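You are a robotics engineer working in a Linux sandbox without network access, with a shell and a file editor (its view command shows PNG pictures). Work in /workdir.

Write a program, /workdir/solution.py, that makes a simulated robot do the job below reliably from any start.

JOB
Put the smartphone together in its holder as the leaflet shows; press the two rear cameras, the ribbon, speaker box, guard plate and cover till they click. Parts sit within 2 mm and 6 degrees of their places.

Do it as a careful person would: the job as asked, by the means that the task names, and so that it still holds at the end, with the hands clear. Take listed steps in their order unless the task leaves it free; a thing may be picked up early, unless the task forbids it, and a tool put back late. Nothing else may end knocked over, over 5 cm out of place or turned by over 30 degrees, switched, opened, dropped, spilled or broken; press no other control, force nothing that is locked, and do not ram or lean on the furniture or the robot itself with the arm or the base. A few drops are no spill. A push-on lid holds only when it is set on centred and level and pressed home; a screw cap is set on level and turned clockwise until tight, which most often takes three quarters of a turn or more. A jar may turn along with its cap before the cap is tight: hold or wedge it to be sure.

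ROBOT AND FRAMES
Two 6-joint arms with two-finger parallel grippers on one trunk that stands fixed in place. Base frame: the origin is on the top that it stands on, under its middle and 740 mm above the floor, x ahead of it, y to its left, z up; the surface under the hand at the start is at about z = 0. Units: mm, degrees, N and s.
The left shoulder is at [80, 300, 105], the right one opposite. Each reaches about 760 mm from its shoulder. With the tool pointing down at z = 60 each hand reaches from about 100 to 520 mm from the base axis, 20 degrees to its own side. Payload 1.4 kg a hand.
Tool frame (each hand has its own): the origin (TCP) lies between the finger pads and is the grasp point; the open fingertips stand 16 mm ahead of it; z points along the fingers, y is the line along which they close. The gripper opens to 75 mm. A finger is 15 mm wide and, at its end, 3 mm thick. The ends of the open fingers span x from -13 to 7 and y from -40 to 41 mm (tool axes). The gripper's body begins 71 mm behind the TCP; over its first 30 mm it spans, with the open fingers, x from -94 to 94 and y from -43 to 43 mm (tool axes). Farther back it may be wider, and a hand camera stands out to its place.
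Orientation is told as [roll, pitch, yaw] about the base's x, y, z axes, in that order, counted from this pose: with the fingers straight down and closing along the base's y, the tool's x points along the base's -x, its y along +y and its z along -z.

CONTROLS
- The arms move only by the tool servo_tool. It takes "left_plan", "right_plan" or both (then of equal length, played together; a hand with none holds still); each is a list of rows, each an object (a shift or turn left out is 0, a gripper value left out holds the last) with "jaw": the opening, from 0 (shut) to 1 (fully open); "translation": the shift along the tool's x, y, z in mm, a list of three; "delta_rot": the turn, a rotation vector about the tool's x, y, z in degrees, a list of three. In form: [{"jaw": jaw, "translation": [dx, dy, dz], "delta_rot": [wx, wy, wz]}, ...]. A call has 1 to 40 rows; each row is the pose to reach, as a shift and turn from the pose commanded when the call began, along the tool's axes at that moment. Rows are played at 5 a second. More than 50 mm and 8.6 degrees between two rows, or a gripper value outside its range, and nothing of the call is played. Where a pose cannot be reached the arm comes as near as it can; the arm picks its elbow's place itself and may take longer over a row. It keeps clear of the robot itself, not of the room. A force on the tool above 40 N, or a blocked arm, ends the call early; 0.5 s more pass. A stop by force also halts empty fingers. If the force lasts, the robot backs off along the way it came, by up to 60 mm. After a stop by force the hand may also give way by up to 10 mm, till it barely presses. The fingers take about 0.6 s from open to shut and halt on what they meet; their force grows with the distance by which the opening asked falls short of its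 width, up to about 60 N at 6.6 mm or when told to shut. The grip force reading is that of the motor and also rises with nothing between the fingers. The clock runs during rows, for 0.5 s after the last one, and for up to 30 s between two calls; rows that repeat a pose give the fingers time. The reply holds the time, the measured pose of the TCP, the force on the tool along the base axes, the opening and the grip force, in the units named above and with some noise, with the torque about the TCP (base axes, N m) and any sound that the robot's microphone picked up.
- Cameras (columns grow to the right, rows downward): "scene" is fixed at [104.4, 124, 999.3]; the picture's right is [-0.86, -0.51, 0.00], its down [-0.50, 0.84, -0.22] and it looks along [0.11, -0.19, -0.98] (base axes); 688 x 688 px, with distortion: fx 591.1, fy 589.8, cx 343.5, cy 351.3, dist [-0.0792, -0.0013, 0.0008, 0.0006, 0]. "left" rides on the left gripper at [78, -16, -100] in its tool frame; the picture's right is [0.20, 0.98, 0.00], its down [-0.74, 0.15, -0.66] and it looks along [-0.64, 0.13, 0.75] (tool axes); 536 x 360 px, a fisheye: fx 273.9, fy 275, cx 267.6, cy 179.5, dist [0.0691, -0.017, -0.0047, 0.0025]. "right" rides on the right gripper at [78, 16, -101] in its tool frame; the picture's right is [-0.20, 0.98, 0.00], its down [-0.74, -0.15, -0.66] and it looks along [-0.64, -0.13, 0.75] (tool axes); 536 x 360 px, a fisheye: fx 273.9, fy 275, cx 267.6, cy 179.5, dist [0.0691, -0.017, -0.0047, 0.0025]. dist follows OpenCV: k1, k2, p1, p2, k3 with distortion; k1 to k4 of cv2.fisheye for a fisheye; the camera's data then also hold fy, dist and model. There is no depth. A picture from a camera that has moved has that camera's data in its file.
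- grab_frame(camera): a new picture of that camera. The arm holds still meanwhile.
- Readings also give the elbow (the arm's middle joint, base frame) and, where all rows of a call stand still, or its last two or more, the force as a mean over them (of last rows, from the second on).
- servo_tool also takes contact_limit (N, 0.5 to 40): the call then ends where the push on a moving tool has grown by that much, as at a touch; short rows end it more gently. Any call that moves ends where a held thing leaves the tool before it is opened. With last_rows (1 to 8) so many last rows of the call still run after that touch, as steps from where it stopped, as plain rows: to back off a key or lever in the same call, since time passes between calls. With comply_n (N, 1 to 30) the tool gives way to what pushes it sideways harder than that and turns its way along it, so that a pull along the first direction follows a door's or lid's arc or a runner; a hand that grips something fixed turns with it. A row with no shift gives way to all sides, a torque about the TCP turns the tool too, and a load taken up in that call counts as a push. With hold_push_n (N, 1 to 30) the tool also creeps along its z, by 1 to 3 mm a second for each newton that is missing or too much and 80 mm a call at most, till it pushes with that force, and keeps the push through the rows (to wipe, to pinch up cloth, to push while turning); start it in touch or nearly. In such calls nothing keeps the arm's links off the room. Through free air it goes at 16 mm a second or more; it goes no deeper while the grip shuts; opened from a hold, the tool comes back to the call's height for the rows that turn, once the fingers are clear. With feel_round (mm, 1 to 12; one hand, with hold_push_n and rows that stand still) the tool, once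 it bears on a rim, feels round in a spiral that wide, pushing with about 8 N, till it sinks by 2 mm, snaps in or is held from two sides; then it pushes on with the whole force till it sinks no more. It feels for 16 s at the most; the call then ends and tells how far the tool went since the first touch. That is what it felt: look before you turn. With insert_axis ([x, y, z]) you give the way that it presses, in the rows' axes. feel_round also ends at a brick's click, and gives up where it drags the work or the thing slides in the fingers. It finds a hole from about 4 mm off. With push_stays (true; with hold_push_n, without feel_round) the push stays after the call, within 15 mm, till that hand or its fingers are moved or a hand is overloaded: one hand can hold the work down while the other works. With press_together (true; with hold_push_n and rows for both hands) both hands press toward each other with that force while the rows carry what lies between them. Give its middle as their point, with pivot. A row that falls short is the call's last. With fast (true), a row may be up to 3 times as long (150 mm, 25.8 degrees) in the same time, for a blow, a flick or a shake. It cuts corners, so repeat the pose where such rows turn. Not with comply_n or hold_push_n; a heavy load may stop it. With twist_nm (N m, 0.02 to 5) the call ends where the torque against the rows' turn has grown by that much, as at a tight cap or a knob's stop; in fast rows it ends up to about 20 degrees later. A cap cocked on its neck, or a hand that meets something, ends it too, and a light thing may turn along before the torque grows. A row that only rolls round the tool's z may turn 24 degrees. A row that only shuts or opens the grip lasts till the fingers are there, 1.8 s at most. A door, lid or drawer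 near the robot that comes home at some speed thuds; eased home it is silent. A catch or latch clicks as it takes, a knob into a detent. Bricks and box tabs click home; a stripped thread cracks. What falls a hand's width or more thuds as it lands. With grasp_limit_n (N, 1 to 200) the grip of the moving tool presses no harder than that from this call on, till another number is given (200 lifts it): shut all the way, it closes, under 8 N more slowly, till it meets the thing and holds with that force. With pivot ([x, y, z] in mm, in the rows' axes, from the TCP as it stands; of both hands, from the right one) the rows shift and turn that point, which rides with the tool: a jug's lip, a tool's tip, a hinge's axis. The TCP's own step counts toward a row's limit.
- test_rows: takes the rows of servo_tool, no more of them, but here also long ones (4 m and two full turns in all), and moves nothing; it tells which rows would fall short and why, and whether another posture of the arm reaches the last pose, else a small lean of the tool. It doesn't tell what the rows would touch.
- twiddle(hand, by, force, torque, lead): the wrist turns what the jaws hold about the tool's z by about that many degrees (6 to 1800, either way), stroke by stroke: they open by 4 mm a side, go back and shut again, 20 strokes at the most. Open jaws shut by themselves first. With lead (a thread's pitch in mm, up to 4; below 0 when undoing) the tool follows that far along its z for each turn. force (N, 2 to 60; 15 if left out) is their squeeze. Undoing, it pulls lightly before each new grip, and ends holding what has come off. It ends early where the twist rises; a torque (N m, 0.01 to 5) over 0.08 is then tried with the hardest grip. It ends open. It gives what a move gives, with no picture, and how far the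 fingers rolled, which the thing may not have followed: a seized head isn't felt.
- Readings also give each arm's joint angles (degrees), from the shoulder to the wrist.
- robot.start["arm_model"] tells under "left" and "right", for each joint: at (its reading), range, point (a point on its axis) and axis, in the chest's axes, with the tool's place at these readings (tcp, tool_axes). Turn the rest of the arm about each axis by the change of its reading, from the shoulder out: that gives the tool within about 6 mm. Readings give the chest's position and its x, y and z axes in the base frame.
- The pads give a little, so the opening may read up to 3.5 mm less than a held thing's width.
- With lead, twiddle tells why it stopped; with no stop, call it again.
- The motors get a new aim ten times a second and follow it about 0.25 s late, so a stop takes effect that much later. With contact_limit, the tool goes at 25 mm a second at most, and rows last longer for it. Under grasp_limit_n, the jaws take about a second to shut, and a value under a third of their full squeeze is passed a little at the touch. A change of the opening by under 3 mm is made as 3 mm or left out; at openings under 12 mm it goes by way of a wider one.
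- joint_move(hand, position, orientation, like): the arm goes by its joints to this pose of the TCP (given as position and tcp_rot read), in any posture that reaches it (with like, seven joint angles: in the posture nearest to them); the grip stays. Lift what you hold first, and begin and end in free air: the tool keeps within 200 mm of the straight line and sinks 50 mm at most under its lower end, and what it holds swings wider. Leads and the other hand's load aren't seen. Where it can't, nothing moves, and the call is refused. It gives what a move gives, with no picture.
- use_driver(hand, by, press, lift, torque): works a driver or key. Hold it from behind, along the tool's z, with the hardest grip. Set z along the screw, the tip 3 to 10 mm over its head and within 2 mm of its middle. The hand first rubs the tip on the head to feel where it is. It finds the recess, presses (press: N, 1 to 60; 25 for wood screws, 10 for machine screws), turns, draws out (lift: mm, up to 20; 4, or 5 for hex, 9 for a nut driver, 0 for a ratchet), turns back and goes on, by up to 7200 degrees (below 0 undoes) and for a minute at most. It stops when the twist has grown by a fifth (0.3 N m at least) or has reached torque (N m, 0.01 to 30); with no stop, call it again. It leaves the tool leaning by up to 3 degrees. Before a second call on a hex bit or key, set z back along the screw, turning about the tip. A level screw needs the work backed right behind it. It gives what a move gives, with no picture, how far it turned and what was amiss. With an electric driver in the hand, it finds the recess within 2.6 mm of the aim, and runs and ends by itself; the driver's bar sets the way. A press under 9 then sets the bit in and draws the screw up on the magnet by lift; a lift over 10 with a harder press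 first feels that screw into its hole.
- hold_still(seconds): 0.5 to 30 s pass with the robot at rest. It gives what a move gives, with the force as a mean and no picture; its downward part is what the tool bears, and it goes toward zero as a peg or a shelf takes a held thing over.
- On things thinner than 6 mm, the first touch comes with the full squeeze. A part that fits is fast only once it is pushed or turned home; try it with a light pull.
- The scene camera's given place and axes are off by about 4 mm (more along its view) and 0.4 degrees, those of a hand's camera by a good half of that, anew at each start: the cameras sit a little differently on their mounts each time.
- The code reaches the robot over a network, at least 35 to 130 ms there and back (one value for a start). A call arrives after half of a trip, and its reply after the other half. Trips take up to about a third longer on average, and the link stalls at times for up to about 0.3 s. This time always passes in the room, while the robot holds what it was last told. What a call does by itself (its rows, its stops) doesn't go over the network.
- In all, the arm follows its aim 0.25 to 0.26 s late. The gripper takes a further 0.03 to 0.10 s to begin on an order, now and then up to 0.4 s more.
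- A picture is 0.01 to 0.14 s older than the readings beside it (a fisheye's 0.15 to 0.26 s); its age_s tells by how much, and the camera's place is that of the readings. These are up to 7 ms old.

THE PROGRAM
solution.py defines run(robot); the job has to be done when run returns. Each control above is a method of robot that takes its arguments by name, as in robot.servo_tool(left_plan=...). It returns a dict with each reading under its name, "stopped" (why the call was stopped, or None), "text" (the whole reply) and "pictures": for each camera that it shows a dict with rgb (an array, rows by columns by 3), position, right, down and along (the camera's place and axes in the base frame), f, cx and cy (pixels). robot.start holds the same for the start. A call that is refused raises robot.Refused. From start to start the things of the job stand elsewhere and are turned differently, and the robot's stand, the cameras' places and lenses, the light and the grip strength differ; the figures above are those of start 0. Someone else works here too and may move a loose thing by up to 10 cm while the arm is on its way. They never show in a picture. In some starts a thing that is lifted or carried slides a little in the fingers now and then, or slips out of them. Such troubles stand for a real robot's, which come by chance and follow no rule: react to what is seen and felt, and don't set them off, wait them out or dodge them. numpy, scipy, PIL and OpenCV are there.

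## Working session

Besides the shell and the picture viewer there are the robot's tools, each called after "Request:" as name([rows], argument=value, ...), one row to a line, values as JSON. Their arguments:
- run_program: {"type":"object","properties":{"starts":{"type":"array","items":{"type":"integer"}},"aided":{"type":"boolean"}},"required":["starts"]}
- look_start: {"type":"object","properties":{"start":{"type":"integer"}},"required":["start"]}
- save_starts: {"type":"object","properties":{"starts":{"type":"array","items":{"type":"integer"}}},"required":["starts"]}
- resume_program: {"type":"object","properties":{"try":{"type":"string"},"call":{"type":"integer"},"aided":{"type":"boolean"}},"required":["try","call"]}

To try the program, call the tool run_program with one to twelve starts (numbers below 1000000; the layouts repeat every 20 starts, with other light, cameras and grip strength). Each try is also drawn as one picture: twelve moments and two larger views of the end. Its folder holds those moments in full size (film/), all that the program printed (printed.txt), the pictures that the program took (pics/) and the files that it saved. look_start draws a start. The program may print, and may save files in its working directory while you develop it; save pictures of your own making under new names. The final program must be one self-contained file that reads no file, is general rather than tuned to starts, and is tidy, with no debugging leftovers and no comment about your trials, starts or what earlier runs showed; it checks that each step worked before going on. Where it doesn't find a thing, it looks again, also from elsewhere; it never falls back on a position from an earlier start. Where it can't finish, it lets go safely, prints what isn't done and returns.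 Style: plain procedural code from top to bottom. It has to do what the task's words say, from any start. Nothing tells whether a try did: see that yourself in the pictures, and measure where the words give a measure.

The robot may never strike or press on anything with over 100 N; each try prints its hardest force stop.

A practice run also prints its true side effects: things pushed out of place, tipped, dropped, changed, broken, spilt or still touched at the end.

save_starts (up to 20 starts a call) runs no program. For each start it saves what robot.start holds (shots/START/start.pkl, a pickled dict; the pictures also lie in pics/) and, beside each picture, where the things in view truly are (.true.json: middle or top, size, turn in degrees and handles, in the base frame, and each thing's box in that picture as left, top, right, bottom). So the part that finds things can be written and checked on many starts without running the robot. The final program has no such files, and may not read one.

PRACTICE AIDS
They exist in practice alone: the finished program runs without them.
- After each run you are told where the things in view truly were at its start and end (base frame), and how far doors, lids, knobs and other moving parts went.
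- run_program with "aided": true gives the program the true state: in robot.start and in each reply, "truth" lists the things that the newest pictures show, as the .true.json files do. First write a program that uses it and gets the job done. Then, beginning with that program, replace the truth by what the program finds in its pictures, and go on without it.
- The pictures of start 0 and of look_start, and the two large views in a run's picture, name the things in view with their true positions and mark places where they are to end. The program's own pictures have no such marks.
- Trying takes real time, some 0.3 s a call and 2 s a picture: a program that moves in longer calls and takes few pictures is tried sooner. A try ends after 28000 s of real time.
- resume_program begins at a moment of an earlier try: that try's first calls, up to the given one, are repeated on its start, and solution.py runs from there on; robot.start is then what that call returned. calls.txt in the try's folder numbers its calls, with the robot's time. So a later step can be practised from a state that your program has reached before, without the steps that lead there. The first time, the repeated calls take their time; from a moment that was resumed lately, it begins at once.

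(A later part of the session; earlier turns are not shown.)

```bash
cd /workdir && wc -l solution.py && md5sum solution.py && diff dev/final_042.py solution.py | head -150
```

```text
1548 solution.py
559e14539ae8caf27de37f02e43c5fa6  solution.py
5c5,6
< gripped, let go just over its seat, looked at from two sides and, if it has catches, pressed until it is heard to click.
---
> gripped, let go just over its seat and looked at from two sides. If it has catches, it is pressed until it is heard to
> click and seen to stay down.
18c19
<     """The thing named is not where it was thought to be."""
---
>     """A thing is not where it was thought to be. The arguments are its name and what shows that."""
610c611
<             raise Gone(held_by(arm))
---
>             raise Gone(held_by(arm), 'has left the fingers')
892c893
<         raise Gone(station)
---
>         raise Gone(station, 'is not seen in its place')
938c939
<         raise Gone(name)
---
>         raise Gone(name, 'is not seen in its place')
1373c1374
<         raise Gone(name)
---
>         raise Gone(name, 'was not gripped')
1432d1432
<         print(f'The {name} has clicked and stands {offset_of(arm, name)[2]:.2f} mm over its seat.')
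1488c1488
<                     raise Gone(name)
---
>                     raise Gone(name, 'seems to lie where no hand gets at it')
1501c1501
<                 print(f'Looking for the {trouble} again.')
---
>                 print('The {} {}; looking for it again.'.format(*trouble.args))
```

Request:
run_program(starts=[900,901,903,906,908,910])

```text
start 900: the program ran to its end; ended at 861 s after 532 calls; force stops 0; side effects: none; picture: runs/043_start900/film.png
truly, at the start (base frame, mm): ear speaker middle [290.0, 238.0, 13.0], turned -92.0 degrees; selfie camera middle [287.0, 183.0, 13.0], turned -92.0 degrees; coin motor middle [391.0, -366.0, 13.0], turned -90.0 degrees; motherboard middle [375.0, 221.0, 12.0], turned -92.0 degrees; socket board middle [306.0, -273.0, 13.0], turned -90.0 degrees; pouch battery middle [391.0, -282.0, 13.0], turned -90.0 degrees; finger reader middle [285.0, 128.0, 12.0], turned -92.0 degrees; large camera middle [224.0, 225.0, 15.0], turned -92.0 degrees; small camera middle [221.0, 150.0, 14.0], turned -92.0 degrees; link ribbon middle [236.0, -315.0, 10.0], turned -90.0 degrees; speaker box middle [306.0, -353.0, 12.0], turned -90.0 degrees; guard plate middle [369.0, 141.0, 12.0], turned -92.0 degrees; rear cover middle [433.0, -97.0, 4.0], turned 99.0 degrees; large parts rest middle [321.0, -315.0, 6.0], turned -90.0 degrees; green slim plug middle [395.0, 406.0, 4.0], turned -90.0 degrees; small parts rest middle [302.0, 182.0, 6.0], turned -92.0 degrees
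truly, at the end (base frame, mm): motherboard middle [293.0, 4.0, 13.0], turned -90.0 degrees; socket board middle [286.0, -97.0, 13.0], turned -90.0 degrees; pouch battery middle [293.0, -49.0, 13.0], turned -90.0 degrees; finger reader middle [293.0, 10.0, 17.0], turned -92.0 degrees; large camera middle [316.0, 22.0, 15.0], turned -89.0 degrees; small camera middle [316.0, 8.0, 15.0], turned -89.0 degrees; link ribbon middle [273.0, -48.0, 15.0], turned -90.0 degrees; speaker box middle [303.0, -98.0, 16.0], turned -90.0 degrees; guard plate middle [285.0, 14.0, 16.0], turned -90.0 degrees; rear cover middle [293.0, -40.0, 16.0], turned -90.0 degrees; green dock lead middle [290.0, 425.0, 2.0]; yellow dock lead middle [290.0, 514.0, 2.0]; black dock lead middle [290.0, 601.0, 2.0]; green wide plug middle [394.0, 446.0, 4.0], turned -90.0 degrees; yellow round plug middle [397.0, 494.0, 5.0], turned -90.0 degrees; large parts rest middle [321.0, -315.0, 6.0], turned -90.0 degrees
The phone is put together.

start 901: the program ran to its end; ended at 606 s after 303 calls; force stops 0; side effects: none; picture: runs/043_start901/film.png
truly, at the start (base frame, mm): ear speaker middle [305.0, 261.0, 13.0], turned -92.0 degrees; selfie camera middle [303.0, 206.0, 13.0], turned -92.0 degrees; coin motor middle [381.0, -345.0, 13.0], turned -88.0 degrees; motherboard middle [390.0, 245.0, 12.0], turned -92.0 degrees; socket board middle [292.0, -254.0, 13.0], turned -88.0 degrees; pouch battery middle [378.0, -261.0, 13.0], turned -88.0 degrees; finger reader middle [301.0, 151.0, 12.0], turned -92.0 degrees; large camera middle [239.0, 249.0, 15.0], turned -92.0 degrees; small camera middle [236.0, 174.0, 14.0], turned -92.0 degrees; link ribbon middle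 [224.0, -299.0, 10.0], turned -88.0 degrees; speaker box middle [295.0, -334.0, 12.0], turned -88.0 degrees; guard plate middle [384.0, 165.0, 12.0], turned -92.0 degrees; rear cover middle [462.0, -71.0, 4.0], turned 100.0 degrees; large parts rest middle [309.0, -296.0, 6.0], turned -88.0 degrees; green slim plug middle [395.0, 406.0, 4.0], turned -90.0 degrees; small parts rest middle [318.0, 205.0, 6.0], turned -92.0 degrees
truly, at the end (base frame, mm): pouch battery middle [378.0, -261.0, 13.0], turned -88.0 degrees; finger reader middle [301.0, 151.0, 12.0], turned -92.0 degrees; link ribbon middle [224.0, -299.0, 10.0], turned -88.0 degrees; speaker box middle [295.0, -334.0, 12.0], turned -88.0 degrees; guard plate middle [384.0, 165.0, 12.0], turned -92.0 degrees; rear cover middle [462.0, -71.0, 4.0], turned 100.0 degrees; yellow dock lead middle [290.0, 514.0, 2.0]; green dock lead middle [290.0, 425.0, 2.0]; black dock lead middle [290.0, 601.0, 2.0]; large parts rest middle [309.0, -296.0, 6.0], turned -88.0 degrees; yellow round plug middle [397.0, 494.0, 5.0], turned -90.0 degrees; green wide plug middle [394.0, 446.0, 4.0], turned -90.0 degrees; yellow wide plug middle [394.0, 534.0, 4.0], turned -90.0 degrees; green slim plug middle [395.0, 406.0, 4.0], turned -90.0 degrees; black slim plug middle [395.0, 582.0, 4.0], turned -90.0 degrees; black wide plug middle [394.0, 622.0, 4.0], turned -90.0 degrees
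The large camera has left the fingers; looking for it again.
Not in place: large camera, pouch battery, link ribbon, guard plate, speaker box, finger reader, rear cover

start 903: the program ran to its end; ended at 808 s after 519 calls; force stops 0; side effects: none; picture: runs/043_start903/film.png
truly, at the start (base frame, mm): ear speaker middle [183.0, 144.0, 13.0], turned -60.0 degrees; selfie camera middle [210.0, 96.0, 13.0], turned -60.0 degrees; coin motor middle [336.0, -480.0, 13.0], turned -100.0 degrees; motherboard middle [264.0, 176.0, 12.0], turned -60.0 degrees; socket board middle [269.0, -373.0, 13.0], turned -100.0 degrees; pouch battery middle [351.0, -397.0, 13.0], turned -100.0 degrees; finger reader middle [238.0, 49.0, 12.0], turned -60.0 degrees; large camera middle [134.0, 98.0, 15.0], turned -60.0 degrees; small camera middle [172.0, 34.0, 14.0], turned -60.0 degrees; link ribbon middle [193.0, -402.0, 10.0], turned -100.0 degrees; speaker box middle [255.0, -451.0, 12.0], turned -100.0 degrees; guard plate middle [301.0, 105.0, 12.0], turned -60.0 degrees; rear cover middle [418.0, -168.0, 4.0], turned 84.0 degrees; green slim plug middle [395.0, 306.0, 4.0], turned -90.0 degrees; green wide plug middle [394.0, 346.0, 4.0], turned -90.0 degrees; yellow round plug middle [397.0, 394.0, 5.0], turned -90.0 degrees
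truly, at the end (base frame, mm): motherboard middle [292.0, -97.0, 13.0], turned -90.0 degrees; socket board middle [285.0, -198.0, 13.0], turned -90.0 degrees; pouch battery middle [293.0, -149.0, 13.0], turned -90.0 degrees; finger reader middle [293.0, -90.0, 17.0], turned -88.0 degrees; large camera middle [316.0, -78.0, 15.0], turned -89.0 degrees; small camera middle [316.0, -92.0, 15.0], turned -90.0 degrees; link ribbon middle [273.0, -148.0, 15.0], turned -90.0 degrees; speaker box middle [302.0, -198.0, 16.0], turned -90.0 degrees; guard plate middle [285.0, -86.0, 16.0], turned -90.0 degrees; rear cover middle [293.0, -140.0, 16.0], turned -90.0 degrees; black dock lead middle [290.0, 501.0, 2.0]; large parts rest middle [276.0, -417.0, 6.0], turned -100.0 degrees; yellow dock lead middle [290.0, 414.0, 2.0]; green dock lead middle [290.0, 325.0, 2.0]; black slim plug middle [395.0, 482.0, 4.0], turned -90.0 degrees; yellow wide plug middle [394.0, 434.0, 4.0], turned -90.0 degrees
The phone is put together.

start 906: the program ran to its end; ended at 767 s after 488 calls; force stops 0; side effects: none; picture: runs/043_start906/film.png
truly, at the start (base frame, mm): ear speaker middle [215.0, 138.0, 13.0], turned -70.0 degrees; selfie camera middle [233.0, 86.0, 13.0], turned -70.0 degrees; coin motor middle [315.0, -452.0, 13.0], turned -105.0 degrees; motherboard middle [300.0, 155.0, 12.0], turned -70.0 degrees; socket board middle [256.0, -340.0, 13.0], turned -105.0 degrees; pouch battery middle [336.0, -371.0, 13.0], turned -105.0 degrees; finger reader middle [252.0, 34.0, 12.0], turned -70.0 degrees; large camera middle [159.0, 101.0, 15.0], turned -70.0 degrees; small camera middle [184.0, 31.0, 14.0], turned -70.0 degrees; link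 ribbon middle [178.0, -363.0, 10.0], turned -105.0 degrees; speaker box middle [237.0, -417.0, 12.0], turned -105.0 degrees; guard plate middle [324.0, 78.0, 12.0], turned -70.0 degrees; rear cover middle [142.0, -173.0, 4.0], turned -79.0 degrees; green slim plug middle [395.0, 306.0, 4.0], turned -90.0 degrees; green wide plug middle [394.0, 346.0, 4.0], turned -90.0 degrees; yellow round plug middle [397.0, 394.0, 5.0], turned -90.0 degrees
truly, at the end (base frame, mm): coin motor middle [317.0, -198.0, 13.0], turned -91.0 degrees; motherboard middle [293.0, -97.0, 13.0], turned -91.0 degrees; socket board middle [286.0, -198.0, 13.0], turned -90.0 degrees; pouch battery middle [293.0, -149.0, 13.0], turned -90.0 degrees; finger reader middle [292.0, -90.0, 17.0], turned -88.0 degrees; large camera middle [316.0, -78.0, 15.0], turned -91.0 degrees; small camera middle [316.0, -92.0, 15.0], turned -90.0 degrees; link ribbon middle [273.0, -148.0, 15.0], turned -90.0 degrees; speaker box middle [302.0, -198.0, 16.0], turned -89.0 degrees; guard plate middle [285.0, -86.0, 16.0], turned -90.0 degrees; rear cover middle [293.0, -140.0, 16.0], turned -90.0 degrees; black dock lead middle [290.0, 501.0, 2.0]; large parts rest middle [261.0, -384.0, 6.0], turned -105.0 degrees; yellow dock lead middle [290.0, 414.0, 2.0]; green dock lead middle [290.0, 325.0, 2.0]; black slim plug middle [395.0, 482.0, 4.0], turned -90.0 degrees
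The phone is put together.

start 908: the program ran to its end; ended at 775 s after 495 calls; force stops 0; side effects: none; picture: runs/043_start908/film.png
truly, at the start (base frame, mm): ear speaker middle [217.0, 66.0, 13.0], turned -89.0 degrees; selfie camera middle [218.0, 11.0, 13.0], turned -89.0 degrees; coin motor middle [333.0, -518.0, 13.0], turned -87.0 degrees; motherboard middle [303.0, 54.0, 12.0], turned -89.0 degrees; socket board middle [242.0, -429.0, 13.0], turned -87.0 degrees; pouch battery middle [328.0, -434.0, 13.0], turned -87.0 degrees; finger reader middle [219.0, -44.0, 12.0], turned -89.0 degrees; large camera middle [152.0, 50.0, 15.0], turned -89.0 degrees; small camera middle [153.0, -25.0, 14.0], turned -89.0 degrees; link ribbon middle [175.0, -475.0, 10.0], turned -87.0 degrees; speaker box middle [247.0, -508.0, 12.0], turned -87.0 degrees; guard plate middle [301.0, -26.0, 12.0], turned -89.0 degrees; rear cover middle [415.0, -255.0, 4.0], turned -88.0 degrees; yellow round plug middle [397.0, 294.0, 5.0], turned -90.0 degrees; yellow wide plug middle [394.0, 334.0, 4.0], turned -90.0 degrees; green wide plug middle [394.0, 246.0, 4.0], turned -90.0 degrees
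truly, at the end (base frame, mm): ear speaker middle [286.0, -175.0, 13.0], turned -90.0 degrees; selfie camera middle [301.0, -174.0, 13.0], turned -90.0 degrees; motherboard middle [293.0, -196.0, 13.0], turned -90.0 degrees; socket board middle [285.0, -298.0, 13.0], turned -90.0 degrees; finger reader middle [292.0, -190.0, 17.0], turned -89.0 degrees; large camera middle [316.0, -177.0, 15.0], turned -90.0 degrees; small camera middle [316.0, -192.0, 15.0], turned -89.0 degrees; link ribbon middle [273.0, -248.0, 15.0], turned -90.0 degrees; speaker box middle [302.0, -298.0, 16.0], turned -90.0 degrees; guard plate middle [285.0, -186.0, 16.0], turned -90.0 degrees; rear cover middle [293.0, -240.0, 16.0], turned -90.0 degrees; large parts rest middle [260.0, -470.0, 6.0], turned -87.0 degrees; yellow dock lead middle [290.0, 314.0, 2.0]; yellow wide plug middle [394.0, 334.0, 4.0], turned -90.0 degrees; green dock lead middle [290.0, 225.0, 2.0]; smartphone frame middle [293.0, -240.0, 12.0], turned -90.0 degrees
The pouch battery has left the fingers; looking for it again.
The phone is put together.

start 910: the program ran to its end; ended at 849 s after 544 calls; force stops 0; side effects: none; picture: runs/043_start910/film.png
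truly, at the start (base frame, mm): ear speaker middle [207.0, 43.0, 13.0], turned -67.0 degrees; selfie camera middle [229.0, -8.0, 13.0], turned -67.0 degrees; coin motor middle [286.0, -565.0, 13.0], turned -121.0 degrees; motherboard middle [292.0, 64.0, 12.0], turned -67.0 degrees; socket board middle [261.0, -441.0, 13.0], turned -121.0 degrees; pouch battery middle [329.0, -493.0, 13.0], turned -121.0 degrees; finger reader middle [250.0, -59.0, 12.0], turned -67.0 degrees; large camera middle [153.0, 4.0, 15.0], turned -67.0 degrees; small camera middle [182.0, -66.0, 14.0], turned -67.0 degrees; link ribbon middle [179.0, -442.0, 10.0], turned -121.0 degrees; speaker box middle [220.0, -510.0, 12.0], turned -121.0 degrees; guard plate middle [320.0, -11.0, 12.0], turned -67.0 degrees; rear cover middle [427.0, -212.0, 6.0], turned 156.0 degrees; yellow round plug middle [397.0, 294.0, 5.0], turned -90.0 degrees; yellow wide plug middle [394.0, 334.0, 4.0], turned -90.0 degrees; green wide plug middle [394.0, 246.0, 4.0], turned -90.0 degrees
truly, at the end (base frame, mm): ear speaker middle [286.0, -175.0, 13.0], turned -91.0 degrees; selfie camera middle [301.0, -176.0, 13.0], turned -90.0 degrees; motherboard middle [293.0, -197.0, 13.0], turned -90.0 degrees; socket board middle [285.0, -298.0, 13.0], turned -90.0 degrees; pouch battery middle [292.0, -250.0, 13.0], turned -90.0 degrees; finger reader middle [293.0, -191.0, 17.0], turned -90.0 degrees; large camera middle [316.0, -178.0, 15.0], turned -89.0 degrees; small camera middle [316.0, -193.0, 15.0], turned -91.0 degrees; link ribbon middle [273.0, -249.0, 15.0], turned -90.0 degrees; speaker box middle [302.0, -298.0, 16.0], turned -90.0 degrees; guard plate middle [285.0, -186.0, 16.0], turned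 -90.0 degrees; rear cover middle [293.0, -240.0, 16.0], turned -90.0 degrees; large parts rest middle [253.0, -485.0, 6.0], turned -121.0 degrees; yellow dock lead middle [290.0, 314.0, 2.0]; smartphone frame middle [293.0, -240.0, 12.0], turned -90.0 degrees; green dock lead middle [290.0, 225.0, 2.0]
The rear cover has left the fingers; looking for it again.
The phone is put together.
```

View /workdir/runs/043_start901/film.png

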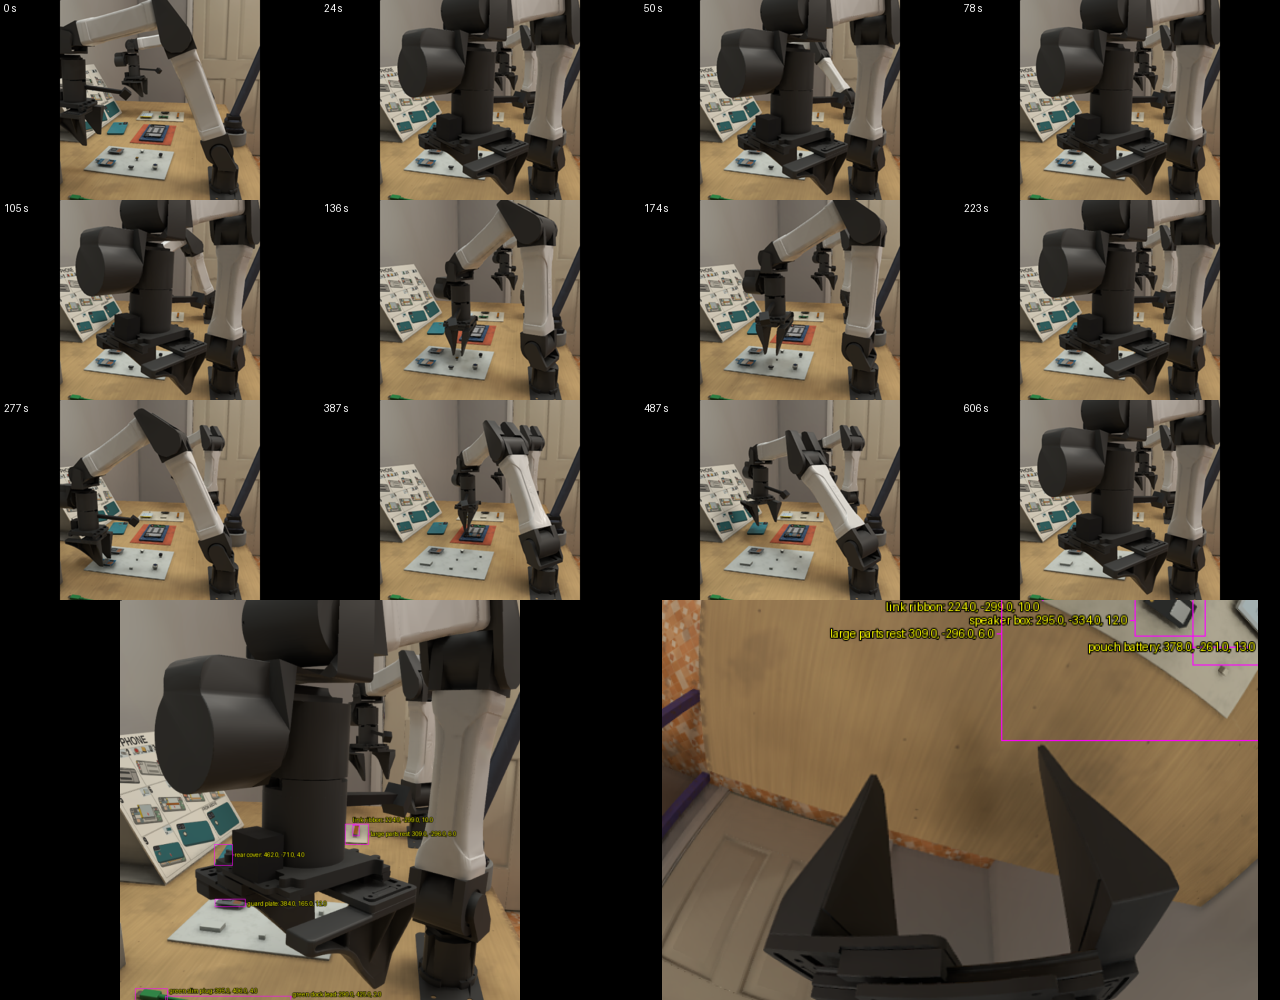

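```bash
cd /workdir && cat runs/043_start901/printed.txt | head -30; cut -c1-220 runs/043_start901/calls.txt | sed -n 200,310p; ls runs/043_start901/pics | tail -70
```

```text
The large camera has left the fingers; looking for it again.
Not in place: large camera, pouch battery, link ribbon, guard plate, speaker box, finger reader, rear cover
200 326.5 s grab_frame
201 329.9 s servo_tool
202 330.0 s grab_frame
203 333.3 s servo_tool
204 333.4 s grab_frame
205 336.1 s servo_tool
206 336.2 s grab_frame
207 338.0 s servo_tool
208 340.4 s servo_tool
209 341.7 s servo_tool
210 341.8 s grab_frame
211 345.8 s servo_tool
212 345.9 s grab_frame
213 348.7 s servo_tool
214 348.8 s grab_frame
215 352.3 s servo_tool
216 352.4 s grab_frame
217 355.5 s servo_tool
218 355.7 s grab_frame
219 357.7 s servo_tool
220 359.5 s servo_tool
221 361.4 s servo_tool
222 363.8 s servo_tool
223 367.3 s servo_tool
224 367.4 s grab_frame
225 370.5 s servo_tool
226 370.6 s grab_frame
227 373.5 s servo_tool
228 373.7 s grab_frame
229 375.4 s servo_tool
230 375.5 s grab_frame
231 377.2 s servo_tool
232 377.3 s grab_frame
233 379.6 s servo_tool
234 381.9 s servo_tool
235 385.3 s servo_tool
236 385.4 s grab_frame
237 387.4 s servo_tool
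238 389.8 s servo_tool
239 390.7 s joint_move
240 393.1 s servo_tool
241 393.2 s grab_frame
242 402.6 s servo_tool
243 402.7 s grab_frame
244 408.3 s servo_tool
245 408.4 s grab_frame
246 415.9 s servo_tool
247 416.0 s grab_frame
248 423.8 s servo_tool
249 423.9 s grab_frame
250 431.4 s servo_tool
251 431.5 s grab_frame
252 438.2 s servo_tool
253 438.3 s grab_frame
254 446.5 s servo_tool
255 446.6 s grab_frame
256 451.9 s servo_tool
257 452.1 s grab_frame
258 458.4 s servo_tool
259 458.5 s grab_frame
260 465.5 s servo_tool
261 465.6 s grab_frame
262 472.7 s servo_tool
263 472.8 s grab_frame
264 479.6 s servo_tool
265 479.7 s grab_frame
266 487.3 s servo_tool
267 487.4 s grab_frame
268 494.3 s servo_tool
269 494.4 s grab_frame
270 502.1 s servo_tool
271 502.2 s grab_frame
272 509.3 s servo_tool
273 509.4 s grab_frame
274 516.4 s servo_tool
275 516.5 s grab_frame
276 523.7 s servo_tool
277 523.8 s grab_frame
278 531.3 s servo_tool
279 531.4 s grab_frame
280 539.2 s servo_tool
281 539.4 s grab_frame
282 547.4 s servo_tool
283 548.2 s joint_move
284 551.7 s servo_tool
285 551.8 s grab_frame
286 560.0 s servo_tool
287 560.9 s joint_move
288 563.7 s servo_tool
289 563.8 s grab_frame
290 569.0 s servo_tool
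291 569.9 s joint_move
292 573.9 s servo_tool
293 574.0 s grab_frame
294 582.6 s servo_tool
295 583.4 s joint_move
296 586.9 s servo_tool
297 587.0 s grab_frame
298 592.6 s servo_tool
299 593.4 s joint_move
300 597.5 s servo_tool
301 597.6 s grab_frame
302 605.6 s servo_tool
303 606.4 s joint_move
248_left.json
248_left.png
250_left.json
250_left.png
252_left.json
252_left.png
259_left.json
259_left.png
261_left.json
261_left.png
263_left.json
263_left.png
265_left.json
265_left.png
267_left.json
267_left.png
271_left.json
271_left.png
277_left.json
277_left.png
279_left.json
279_left.png
282_left.json
282_left.png
284_left.json
284_left.png
286_left.json
286_left.png
289_left.json
289_left.png
291_left.json
291_left.png
293_left.json
293_left.png
295_left.json
295_left.png
298_left.json
298_left.png
300_left.json
300_left.png
302_left.json
302_left.png
304_left.json
304_left.png
307_left.json
307_left.png
309_left.json
309_left.png
311_left.json
311_left.png
313_left.json
313_left.png
316_left.json
316_left.png
318_left.json
318_left.png
320_left.json
320_left.png
322_left.json
322_left.png
327_right.json
327_right.png
331_left.json
331_left.png
335_right.json
335_right.png
340_left.json
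340_left.png
344_right.json
344_right.png
```

```bash
cd /workdir && sed -n 1,330p solution.py
```

```text
"""Put the smartphone together in its holder, part by part in the leaflet's order.

The arms' readings are too coarse for the job, so the hands are steered by their own cameras: solid models of the
things are fitted to the edges in each picture, which tells where the fingers stand relative to the work. Each part is
gripped, let go just over its seat and looked at from two sides. If it has catches, it is pressed until it is heard to
click and seen to stay down.
"""
from itertools import islice, product

import cv2
import numpy as np
from scipy.ndimage import gaussian_filter1d
from scipy.optimize import linprog
from scipy.spatial import ConvexHull
from scipy.spatial.transform import Rotation


    """A thing is not where it was thought to be. The arguments are its name and what shows that."""


class Mishap(Exception):
    """A step did not work."""


# ---------------------------------------------------------------- poses


def pose(shift=(0, 0, 0), turn=(0, 0, 0)):
    """4 x 4 pose from a shift (mm) and a rotation vector (degrees)."""
    T = np.eye(4)
    T[:3, :3] = cv2.Rodrigues(np.radians(np.array(turn, float)))[0]
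    T[:3, 3] = shift
    return T


def flat(x, y, z=0.0, yaw=0.0):
    return pose((x, y, z), (0, 0, yaw))


def inv(T):
    return np.linalg.inv(T)


def apply(T, points):
    return np.asarray(points, float) @ T[:3, :3].T + T[:3, 3]


def turn_of(T):
    return np.degrees(cv2.Rodrigues(T[:3, :3].copy())[0].ravel())


def gap_to(A, B):
    """Shift and turn, along the outer axes, that take pose B to pose A."""
    return np.r_[A[:3, 3] - B[:3, 3], turn_of(A @ inv(B))]


def yaw_of(T):
    return np.degrees(np.arctan2(T[1, 0], T[0, 0]))


def tilt_of(T):
    return np.degrees(np.arccos(np.clip(T[2, 2], -1, 1)))


def wrap(angle, period=360):
    return (angle + period / 2) % period - period / 2


# ---------------------------------------------------------------- solid models


def solid(corners, colour, side=None, rims=()):
    """A convex solid: its planes, bounding ball, colours and the outlines worth tracking.

    A colour with a fourth number, 1, is that of a metal, which may look much brighter or darker."""
    corners, top = np.array(corners, float), np.r_[colour, 0.0][:4]
    middle = (corners.min(0) + corners.max(0)) / 2
    return {'planes': np.unique(ConvexHull(corners).equations.round(6), axis=0), 'middle': middle,
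            'radius': np.linalg.norm(corners - middle, axis=1).max(), 'rims': rims, 'top': top,
            'side': top * (0.6, 0.6, 0.6, 1) if side is None else np.r_[side, 0.0][:4]}


def prism(outline, z0, z1, colour, side=None):
    foot, top = (np.c_[outline, np.full(len(outline), z)] for z in (z0, z1))
    return [solid(np.r_[foot, top], colour, side, (top, foot) if z1 - z0 > 0.7 else (top,))]


def box(x0, x1, y0, y1, z0, z1, colour, side=None):
    return prism([(x0, y0), (x1, y0), (x1, y1), (x0, y1)], z0, z1, colour, side)


def block(width, depth, z0, z1, colour, side=None, x=0, y=0):
    return box(x - width / 2, x + width / 2, y - depth / 2, y + depth / 2, z0, z1, colour, side)


def disc(x, y, radius, z0, z1, colour, side=None):
    a = np.arange(20) * np.pi / 10
    return prism(np.c_[x + radius * np.cos(a), y + radius * np.sin(a)], z0, z1, colour, side)


def rounded(width, depth, radius):
    a = np.radians([90 * k + b for k in range(4) for b in (0, 22.5, 45, 67.5, 90)])
    signs = np.repeat([(1, 1), (-1, 1), (-1, -1), (1, -1)], 5, axis=0)
    return signs * (width / 2 - radius, depth / 2 - radius) + radius * np.c_[np.cos(a), np.sin(a)]


def clipped(width, depth, cut, corner):
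    """A rectangle with one corner (0 to 3, counter-clockwise from -x, -y) cut off."""
    points = np.roll([(-1, -1), (1, -1), (1, 1), (-1, 1)], -corner, axis=0) * (width / 2, depth / 2)
    ends = [points[0] + cut * np.sign(points[k] - points[0]) for k in (3, 1)]
    return np.r_[ends, points[1:]]


def ring(outer, inner, z0, z1, colour, side=None):
    n = len(outer)
    return [s for k in range(n) for s in prism([outer[k], outer[(k + 1) % n], inner[(k + 1) % n], inner[k]], z0, z1, colour, side)]


def pocket(x, y, width, depth, wall, z0, z1, colour, side=None):
    signs = np.array([(-1, -1), (1, -1), (1, 1), (-1, 1)])
    inner = signs * (width / 2, depth / 2) + (x, y)
    return ring(inner + signs * wall, inner, z0, z1, colour, side)


def model(solids, spacing):
    """Solids together with points, about `spacing` apart, along their outlines."""
    points, tangents = [], []
    for rim in (rim for s in solids for rim in s['rims']):
        for a, b in zip(rim, np.roll(rim, -1, axis=0)):
            length = np.linalg.norm(b - a)
            if length >= 1.7 or len(rim) >= 10:
                n = max(1, int((length - 1) / spacing))
                points += [a + (b - a) * (k + 1) / (n + 1) for k in range(n)]
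                tangents += [(b - a) / length] * n
    return {'solids': solids, 'points': np.array(points), 'tangents': np.array(tangents)}


# ---------------------------------------------------------------- the things of the job
# All in mm. The holder and the rests have their origin on the table, parts under their middle; x runs from the
# phone's top to its bottom end.

WOOD, RED, BLUE, GREY, BLACK = (175, 135, 85), (175, 75, 50), (55, 78, 108), (155, 152, 150), (38, 37, 36)
STEEL, GOLD, COPPER, SLATE, TEAL = (165, 163, 160, 1), (170, 135, 62), (175, 122, 86), (92, 94, 96), (42, 108, 116)
GREEN, NAVY, LENS, PALE, CREAM = (42, 98, 62), (45, 95, 125), (28, 40, 76), (165, 167, 163), (185, 172, 148)
TAPE, WHITE, RUBBER, BRONZE = (75, 73, 70), (190, 187, 178), (48, 46, 44), (150, 135, 115)
DIM, DARK, SHADE = (85, 83, 82), (54, 53, 52), (27, 26, 26)
FLOOR = 11
# The pockets of the frame: x, y, width and depth.
POCKETS = {'large camera': (-62.3, 23.2, 14, 14), 'small camera': (-47.5, 23.2, 11, 11), 'coin motor': (58, 24.2, 11, 11),
           'selfie camera': (-64.8, 8.6, 9, 9), 'ear speaker': (-64.8, -6.7, 9, 15)}

SHAPES = {
    'holder': model(
        block(220, 150, 0, 1.2, RED) + block(183.9, 89.8, 1, 7.9, BLUE, BLUE)
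        + [s for x in (-1, 1) for y in (-1, 1) for s in disc(85 * x, 38 * y, 3, 8, 9.4, STEEL)]
        + [s for x in (-1, 1) for y in (-1, 1) for s in block(24, 7, 7, 10.4, BLUE, BLUE, x=50 * x, y=36.9 * y)]
        + [s for x in (-1, 1) for s in block(7, 44, 7, 10.4, BLUE, BLUE, x=76 * x)], 5),
    'frame': model(
        prism(rounded(143, 65, 9), 9, FLOOR, GREY)
        + ring(rounded(144.3, 66, 8.1), rounded(140, 61.8, 6.1), 9, 14.7, DARK, SHADE)
        + [s for y in (-1, 1) for s in block(55, 10, FLOOR, FLOOR + 0.1, TAPE, x=9.5, y=14 * y)]
        + box(-27.1, -25.5, -32, 32, FLOOR, 13.4, DARK, SHADE) + box(44.3, 45.8, -32, 32, FLOOR, 13.5, DARK, SHADE)
        + box(-26, 45, 28.6, 32, FLOOR, 13.6, GREY) + box(-26, 45, -32, -28.5, FLOOR, 13.4, GREY)
        + box(45, 71, 16.5, 18, FLOOR, 13.4, DARK, SHADE)
        + prism([(-71, -15), (-71, -27), (-66, -32), (-59.4, -32), (-59.4, -15)], FLOOR, 12.8, DARK, SHADE)
        + [s for y in (-19.8, -26.9) for s in disc(-65.1, y, 1.7, 12, 14.0, GOLD)]
        + [s for place in POCKETS.values() for s in pocket(*place, 0.65, FLOOR, 12.1, DARK, SHADE)]
        + [s for x, y, width, depth in POCKETS.values() for s in block(width, depth, FLOOR, FLOOR + 0.03, DIM, x=x, y=y)
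           + block(width - 1.2, depth - 1.2, FLOOR, FLOOR + 0.06, (135, 133, 131), x=x, y=y)], 2.5),
    'coin motor': model(disc(0, 0, 5, 0, 2.6, BRONZE, BRONZE) + disc(0, 0, 3.6, 2.2, 2.7, (190, 60, 52)), 1),
    'selfie camera': model(block(8, 8, 0, 2.4, BLACK) + block(8, 8, 2.4, 2.7, GOLD + (1,)), 1),
    'ear speaker': model(block(8, 14, 0, 2.5, BLACK) + block(5.7, 11, 2.2, 2.7, (115, 115, 118, 1)), 1),
    'socket board': model(
        prism(clipped(23.7, 47, 3.2, 1), 0, 0.6, GREEN)
        + box(-11.6, -4, 4.3, 12.5, 0, 2.3, BLACK) + box(4.4, 11.3, 3.2, 11.3, 0, 2.5, STEEL)
        + block(4.2, 9.7, 0, 1.9, BLACK, x=-7.1, y=-12.6) + block(1.1, 9.4, 1.5, 2, GOLD, x=-7.1, y=-12.6), 2),
    'motherboard': model(
        block(31.7, 45.9, 0, 0.5, NAVY, y=-7.8) + box(2.8, 15.9, 15, 31, 0, 0.5, NAVY)
        + box(-15.2, 15, -10.7, 4, 0, 2.4, STEEL) + box(4.8, 13.5, 17.2, 28, 0, 2.1, STEEL)
        + box(-13.8, 2, -27.8, -12.7, 0, 2.1, COPPER)
        + block(4.6, 10.4, 0, 2.2, BLACK, x=9.4, y=-20.2) + block(1.2, 9.4, 1.8, 2.3, GOLD, x=9.4, y=-20.2), 2),
    'small camera': model(
        block(10, 10, 0, 5, DARK, SHADE) + disc(0, 0, 3.6, 4, 6.4, DARK, SHADE) + disc(0, 0, 2.3, 6.1, 6.6, LENS), 1),
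    'large camera': model(
        block(13, 13, 0, 0.6, BLACK) + block(12.3, 12.3, 0.6, 5.8, (175, 173, 170, 1), (130, 130, 128, 1))
        + disc(0, 0, 5.3, 5, 7, BLACK) + disc(0, 0, 4, 6.7, 7.2, LENS), 1),
    'pouch battery': model(
        block(68.4, 55.4, 0, 3.75, (160, 165, 168, 1)) + box(-34.3, -26.5, -27.9, 27.9, 0, 3.8, (200, 170, 35))
        + box(-33.5, -28.5, 12.1, 21.1, 3.6, 4.2, BLACK), 3),
    'link ribbon': model(
        block(80, 10.1, 1, 1.4, (215, 150, 90, 1))
        + [s for x in (-1, 1) for s in block(5.7, 11.1, -1.1, 1.4, STEEL, BLACK, x=42.5 * x)], 2),
    'guard plate': model(
        prism(clipped(31.7, 45.4, 4.2, 0), 0, 1.1, SLATE)
        + box(-11.1, 11.9, -18.1, -5.1, 1, 1.4, COPPER) + pocket(4, 8, 14.3, 14.3, 0.7, 0, 2.3, BLACK), 2),
    'speaker box': model(
        prism(clipped(23.7, 42.9, 4.5, 2), 0, 1.75, (48, 47, 45)) + box(-6.4, 7.5, 2, 17, 1.6, 2.2, STEEL)
        + [s for x in (-1, 1) for s in disc(7 * x, -17, 1.5, 1.6, 2.2, GOLD)], 2),
    'finger reader': model(disc(0, 0, 6.15, 0, 2.2, TAPE, (140, 138, 135, 1)) + disc(0, 0, 5.55, 1.9, 2.4, WHITE), 1),
    'rear cover': model(
        prism(rounded(146.8, 68.9, 9.3), 0, 6.8, TEAL, (28, 62, 62))
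        + prism(rounded(32.1, 17.4, 3.4) + (-55.5, 23.3), 6, 8.4, BLACK)
        + disc(-62.3, 23.3, 5.6, 8.2, 8.8, STEEL) + disc(-62.3, 23.3, 4.4, 8.3, 8.9, LENS)
        + disc(-47.5, 23.3, 4.2, 8.2, 8.8, STEEL) + disc(-47.5, 23.3, 3.1, 8.3, 8.9, LENS), 3),
}
# Each part's rest, its place there, and the size and offset of the pedestal under it.
ON_REST = {
    'coin motor': ('large rest', (52, 70, 11.8), (5.1, 5.1, 0)),
    'socket board': ('large rest', (-41.9, -15.2, 11.8), (14.3, 29.4, 0.2)),
    'pouch battery': ('large rest', (-32, 70, 11.8), (47.5, 36.9, 0)),
    'link ribbon': ('large rest', (0, -85, 10.5), (65.1, 6.4, 0)),
    'speaker box': ('large rest', (38, -14.9, 11.8), (14.2, 27.6, 0)),
    'selfie camera': ('small rest', (0, -15, 11.8), (4.1, 4.1, 0)),
    'ear speaker': ('small rest', (-55, -15, 11.8), (4.1, 8.4, 0)),
    'motherboard': ('small rest', (-42.2, 71, 11.8), (19.3, 31.5, -5.7)),
    'small camera': ('small rest', (35, -80, 11.8), (6, 6, 0)),
    'large camera': ('small rest', (-40, -80, 11.8), (8.2, 8.2, 0)),
    'guard plate': ('small rest', (38, 68, 11.8), (19.5, 30.9, 1.1)),
    'finger reader': ('small rest', (55, -15, 11.8), (7.1, 7.1, 0)),
}


def rest(name, colour):
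    pedestals = [block(width, depth, 4, 11, colour, x=x, y=y + offset)[0]
                 for where, (x, y, _), (width, depth, offset) in ON_REST.values() if where == name]
    return model(block(169.1, 229.1, 0, 4, colour) + pedestals, 3)


RESTS = {'small rest': rest('small rest', PALE), 'large rest': rest('large rest', CREAM)}
SHAPES.update(RESTS)
ROUND = ('coin motor', 'finger reader')  # no picture tells how these are turned

# A finger's cross-sections: z, then x of its far and near side, how far its far side stands back, and its thickness.
FINGER_CUTS = ((15.0, -3.8, 6.5, 0, 2.7), (10.1, -9.5, 6.5, 0, 3.7), (-12.0, -29.4, 6.5, 0.9, 7.5),
               (-50, -60.7, 6.6, 2.8, 23.2), (-72, -60.7, 6.6, 2.8, 34))
TIP = FINGER_CUTS[0][0]


def finger(side):
    cuts = [np.array([(far, side * back, z), (near, 0, z), (near, side * thick, z), (far, side * (back + 1.5), z)])
            for z, far, near, back, thick in FINGER_CUTS]
    return model([solid(np.r_[a, b], RUBBER, RUBBER, (np.r_[a[:2], b[1::-1]], np.r_[a[2:], b[:1:-1]]) if a[0, 2] > -40 else ())
                  for a, b in zip(cuts, cuts[1:])], 1.5)


FINGERS = {side: finger(side) for side in (-1, 1)}
PALM = model(box(-30, 18, -62, 62, -130, -64, RUBBER, RUBBER), 50)


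# ---------------------------------------------------------------- cameras


def project(lens, X):
    """Pixels of points given in the camera's axes."""
    d = lens['dist']
    r = np.hypot(X[..., 0], X[..., 1]) + 1e-9
    if lens['model'] == 'fisheye':
        a = np.arctan2(r, X[..., 2])
        s = a * (1 + a * a * (d[0] + a * a * (d[1] + a * a * (d[2] + a * a * d[3])))) / r
        x, y = X[..., 0] * s, X[..., 1] * s
    else:
        z = np.maximum(X[..., 2], r * 0.7)
        x, y = X[..., 0] / z, X[..., 1] / z
        q = x * x + y * y
        s = 1 + q * (d[0] + q * (d[1] + q * d[4]))
        x, y = x * s + 2 * d[2] * x * y + d[3] * (q + 2 * x * x), y * s + d[2] * (q + 2 * y * y) + 2 * d[3] * x * y
    return np.stack([lens['f'] * x + lens['cx'], lens['fy'] * y + lens['cy']], -1)


def rays_of(lens, pixels):
    """Unit rays through the pixels of a hand camera."""
    d = lens['dist']
    x, y = (pixels[..., 0] - lens['cx']) / lens['f'], (pixels[..., 1] - lens['cy']) / lens['fy']
    r = np.hypot(x, y) + 1e-9
    a = r
    for _ in range(5):
        a = r / (1 + a * a * (d[0] + a * a * (d[1] + a * a * (d[2] + a * a * d[3]))))
    return np.stack([x / r * np.sin(a), y / r * np.sin(a), np.cos(a)], -1)


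def camera_pose(picture):
    T = np.eye(4)
    T[:3, :3] = Rotation.from_matrix(np.array([picture['right'], picture['down'], picture['along']]).T).as_matrix()
    T[:3, 3] = picture['position']
    return T


def in_picture(view, pixels):
    return ((pixels > 4) & (pixels < np.array(view['image'].shape[1::-1]) - 5)).all(-1)


def sample(image, pixels):
    pixels = pixels.astype(np.float32)
    return cv2.remap(image, pixels[..., 0], pixels[..., 1], cv2.INTER_CUBIC, borderMode=cv2.BORDER_REPLICATE)


def cast(rays, bodies):
    """Colour, distance and body number met by each ray. Bodies are (model, pose in the camera's axes)."""
    shape = rays.shape[:-1]
    rays = rays.reshape(-1, 3)
    colour = np.tile(np.r_[WOOD, 0.0], (len(rays), 1))
    depth, owner = np.full(len(rays), np.inf), np.full(len(rays), -1)
    for number, (body, T) in enumerate(bodies):
        eye, local = inv(T)[:3, 3], rays @ T[:3, :3]
        for s in body['solids']:
            away = s['middle'] - eye
            clear = away @ away - s['radius'] ** 2
            near = np.flatnonzero(local @ away > np.sqrt(clear)) if clear > 0 else np.arange(len(rays))
            if not len(near):
                continue
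            normals = s['planes'][:, :3]
            slope = normals @ local[near].T + 1e-12
            t = -(normals @ eye + s['planes'][:, 3])[:, None] / slope
            entries = np.where(slope < 0, t, -np.inf)
            enter, leave = entries.max(0), np.where(slope > 0, t, np.inf).min(0)
            hit = (enter < leave) & (enter > 0) & (enter < depth[near])
            on_top = normals[entries[:, hit].argmax(0), 2] > 0.9
            depth[near[hit]], owner[near[hit]] = enter[hit], number
            colour[near[hit]] = np.where(on_top[:, None], s['top'], s['side'])
    return colour.reshape(shape + (4,)), depth.reshape(shape), owner.reshape(shape)


# ---------------------------------------------------------------- fitting models to edges

GAMMA = 2.0  # blur acts on the light itself, so bright areas grow at the cost of dark ones


def edge_scores(view, bodies, movers, reach, blur=0.8):
    """How well the picture matches the models across each visible edge point of the bodies `movers`, for
```

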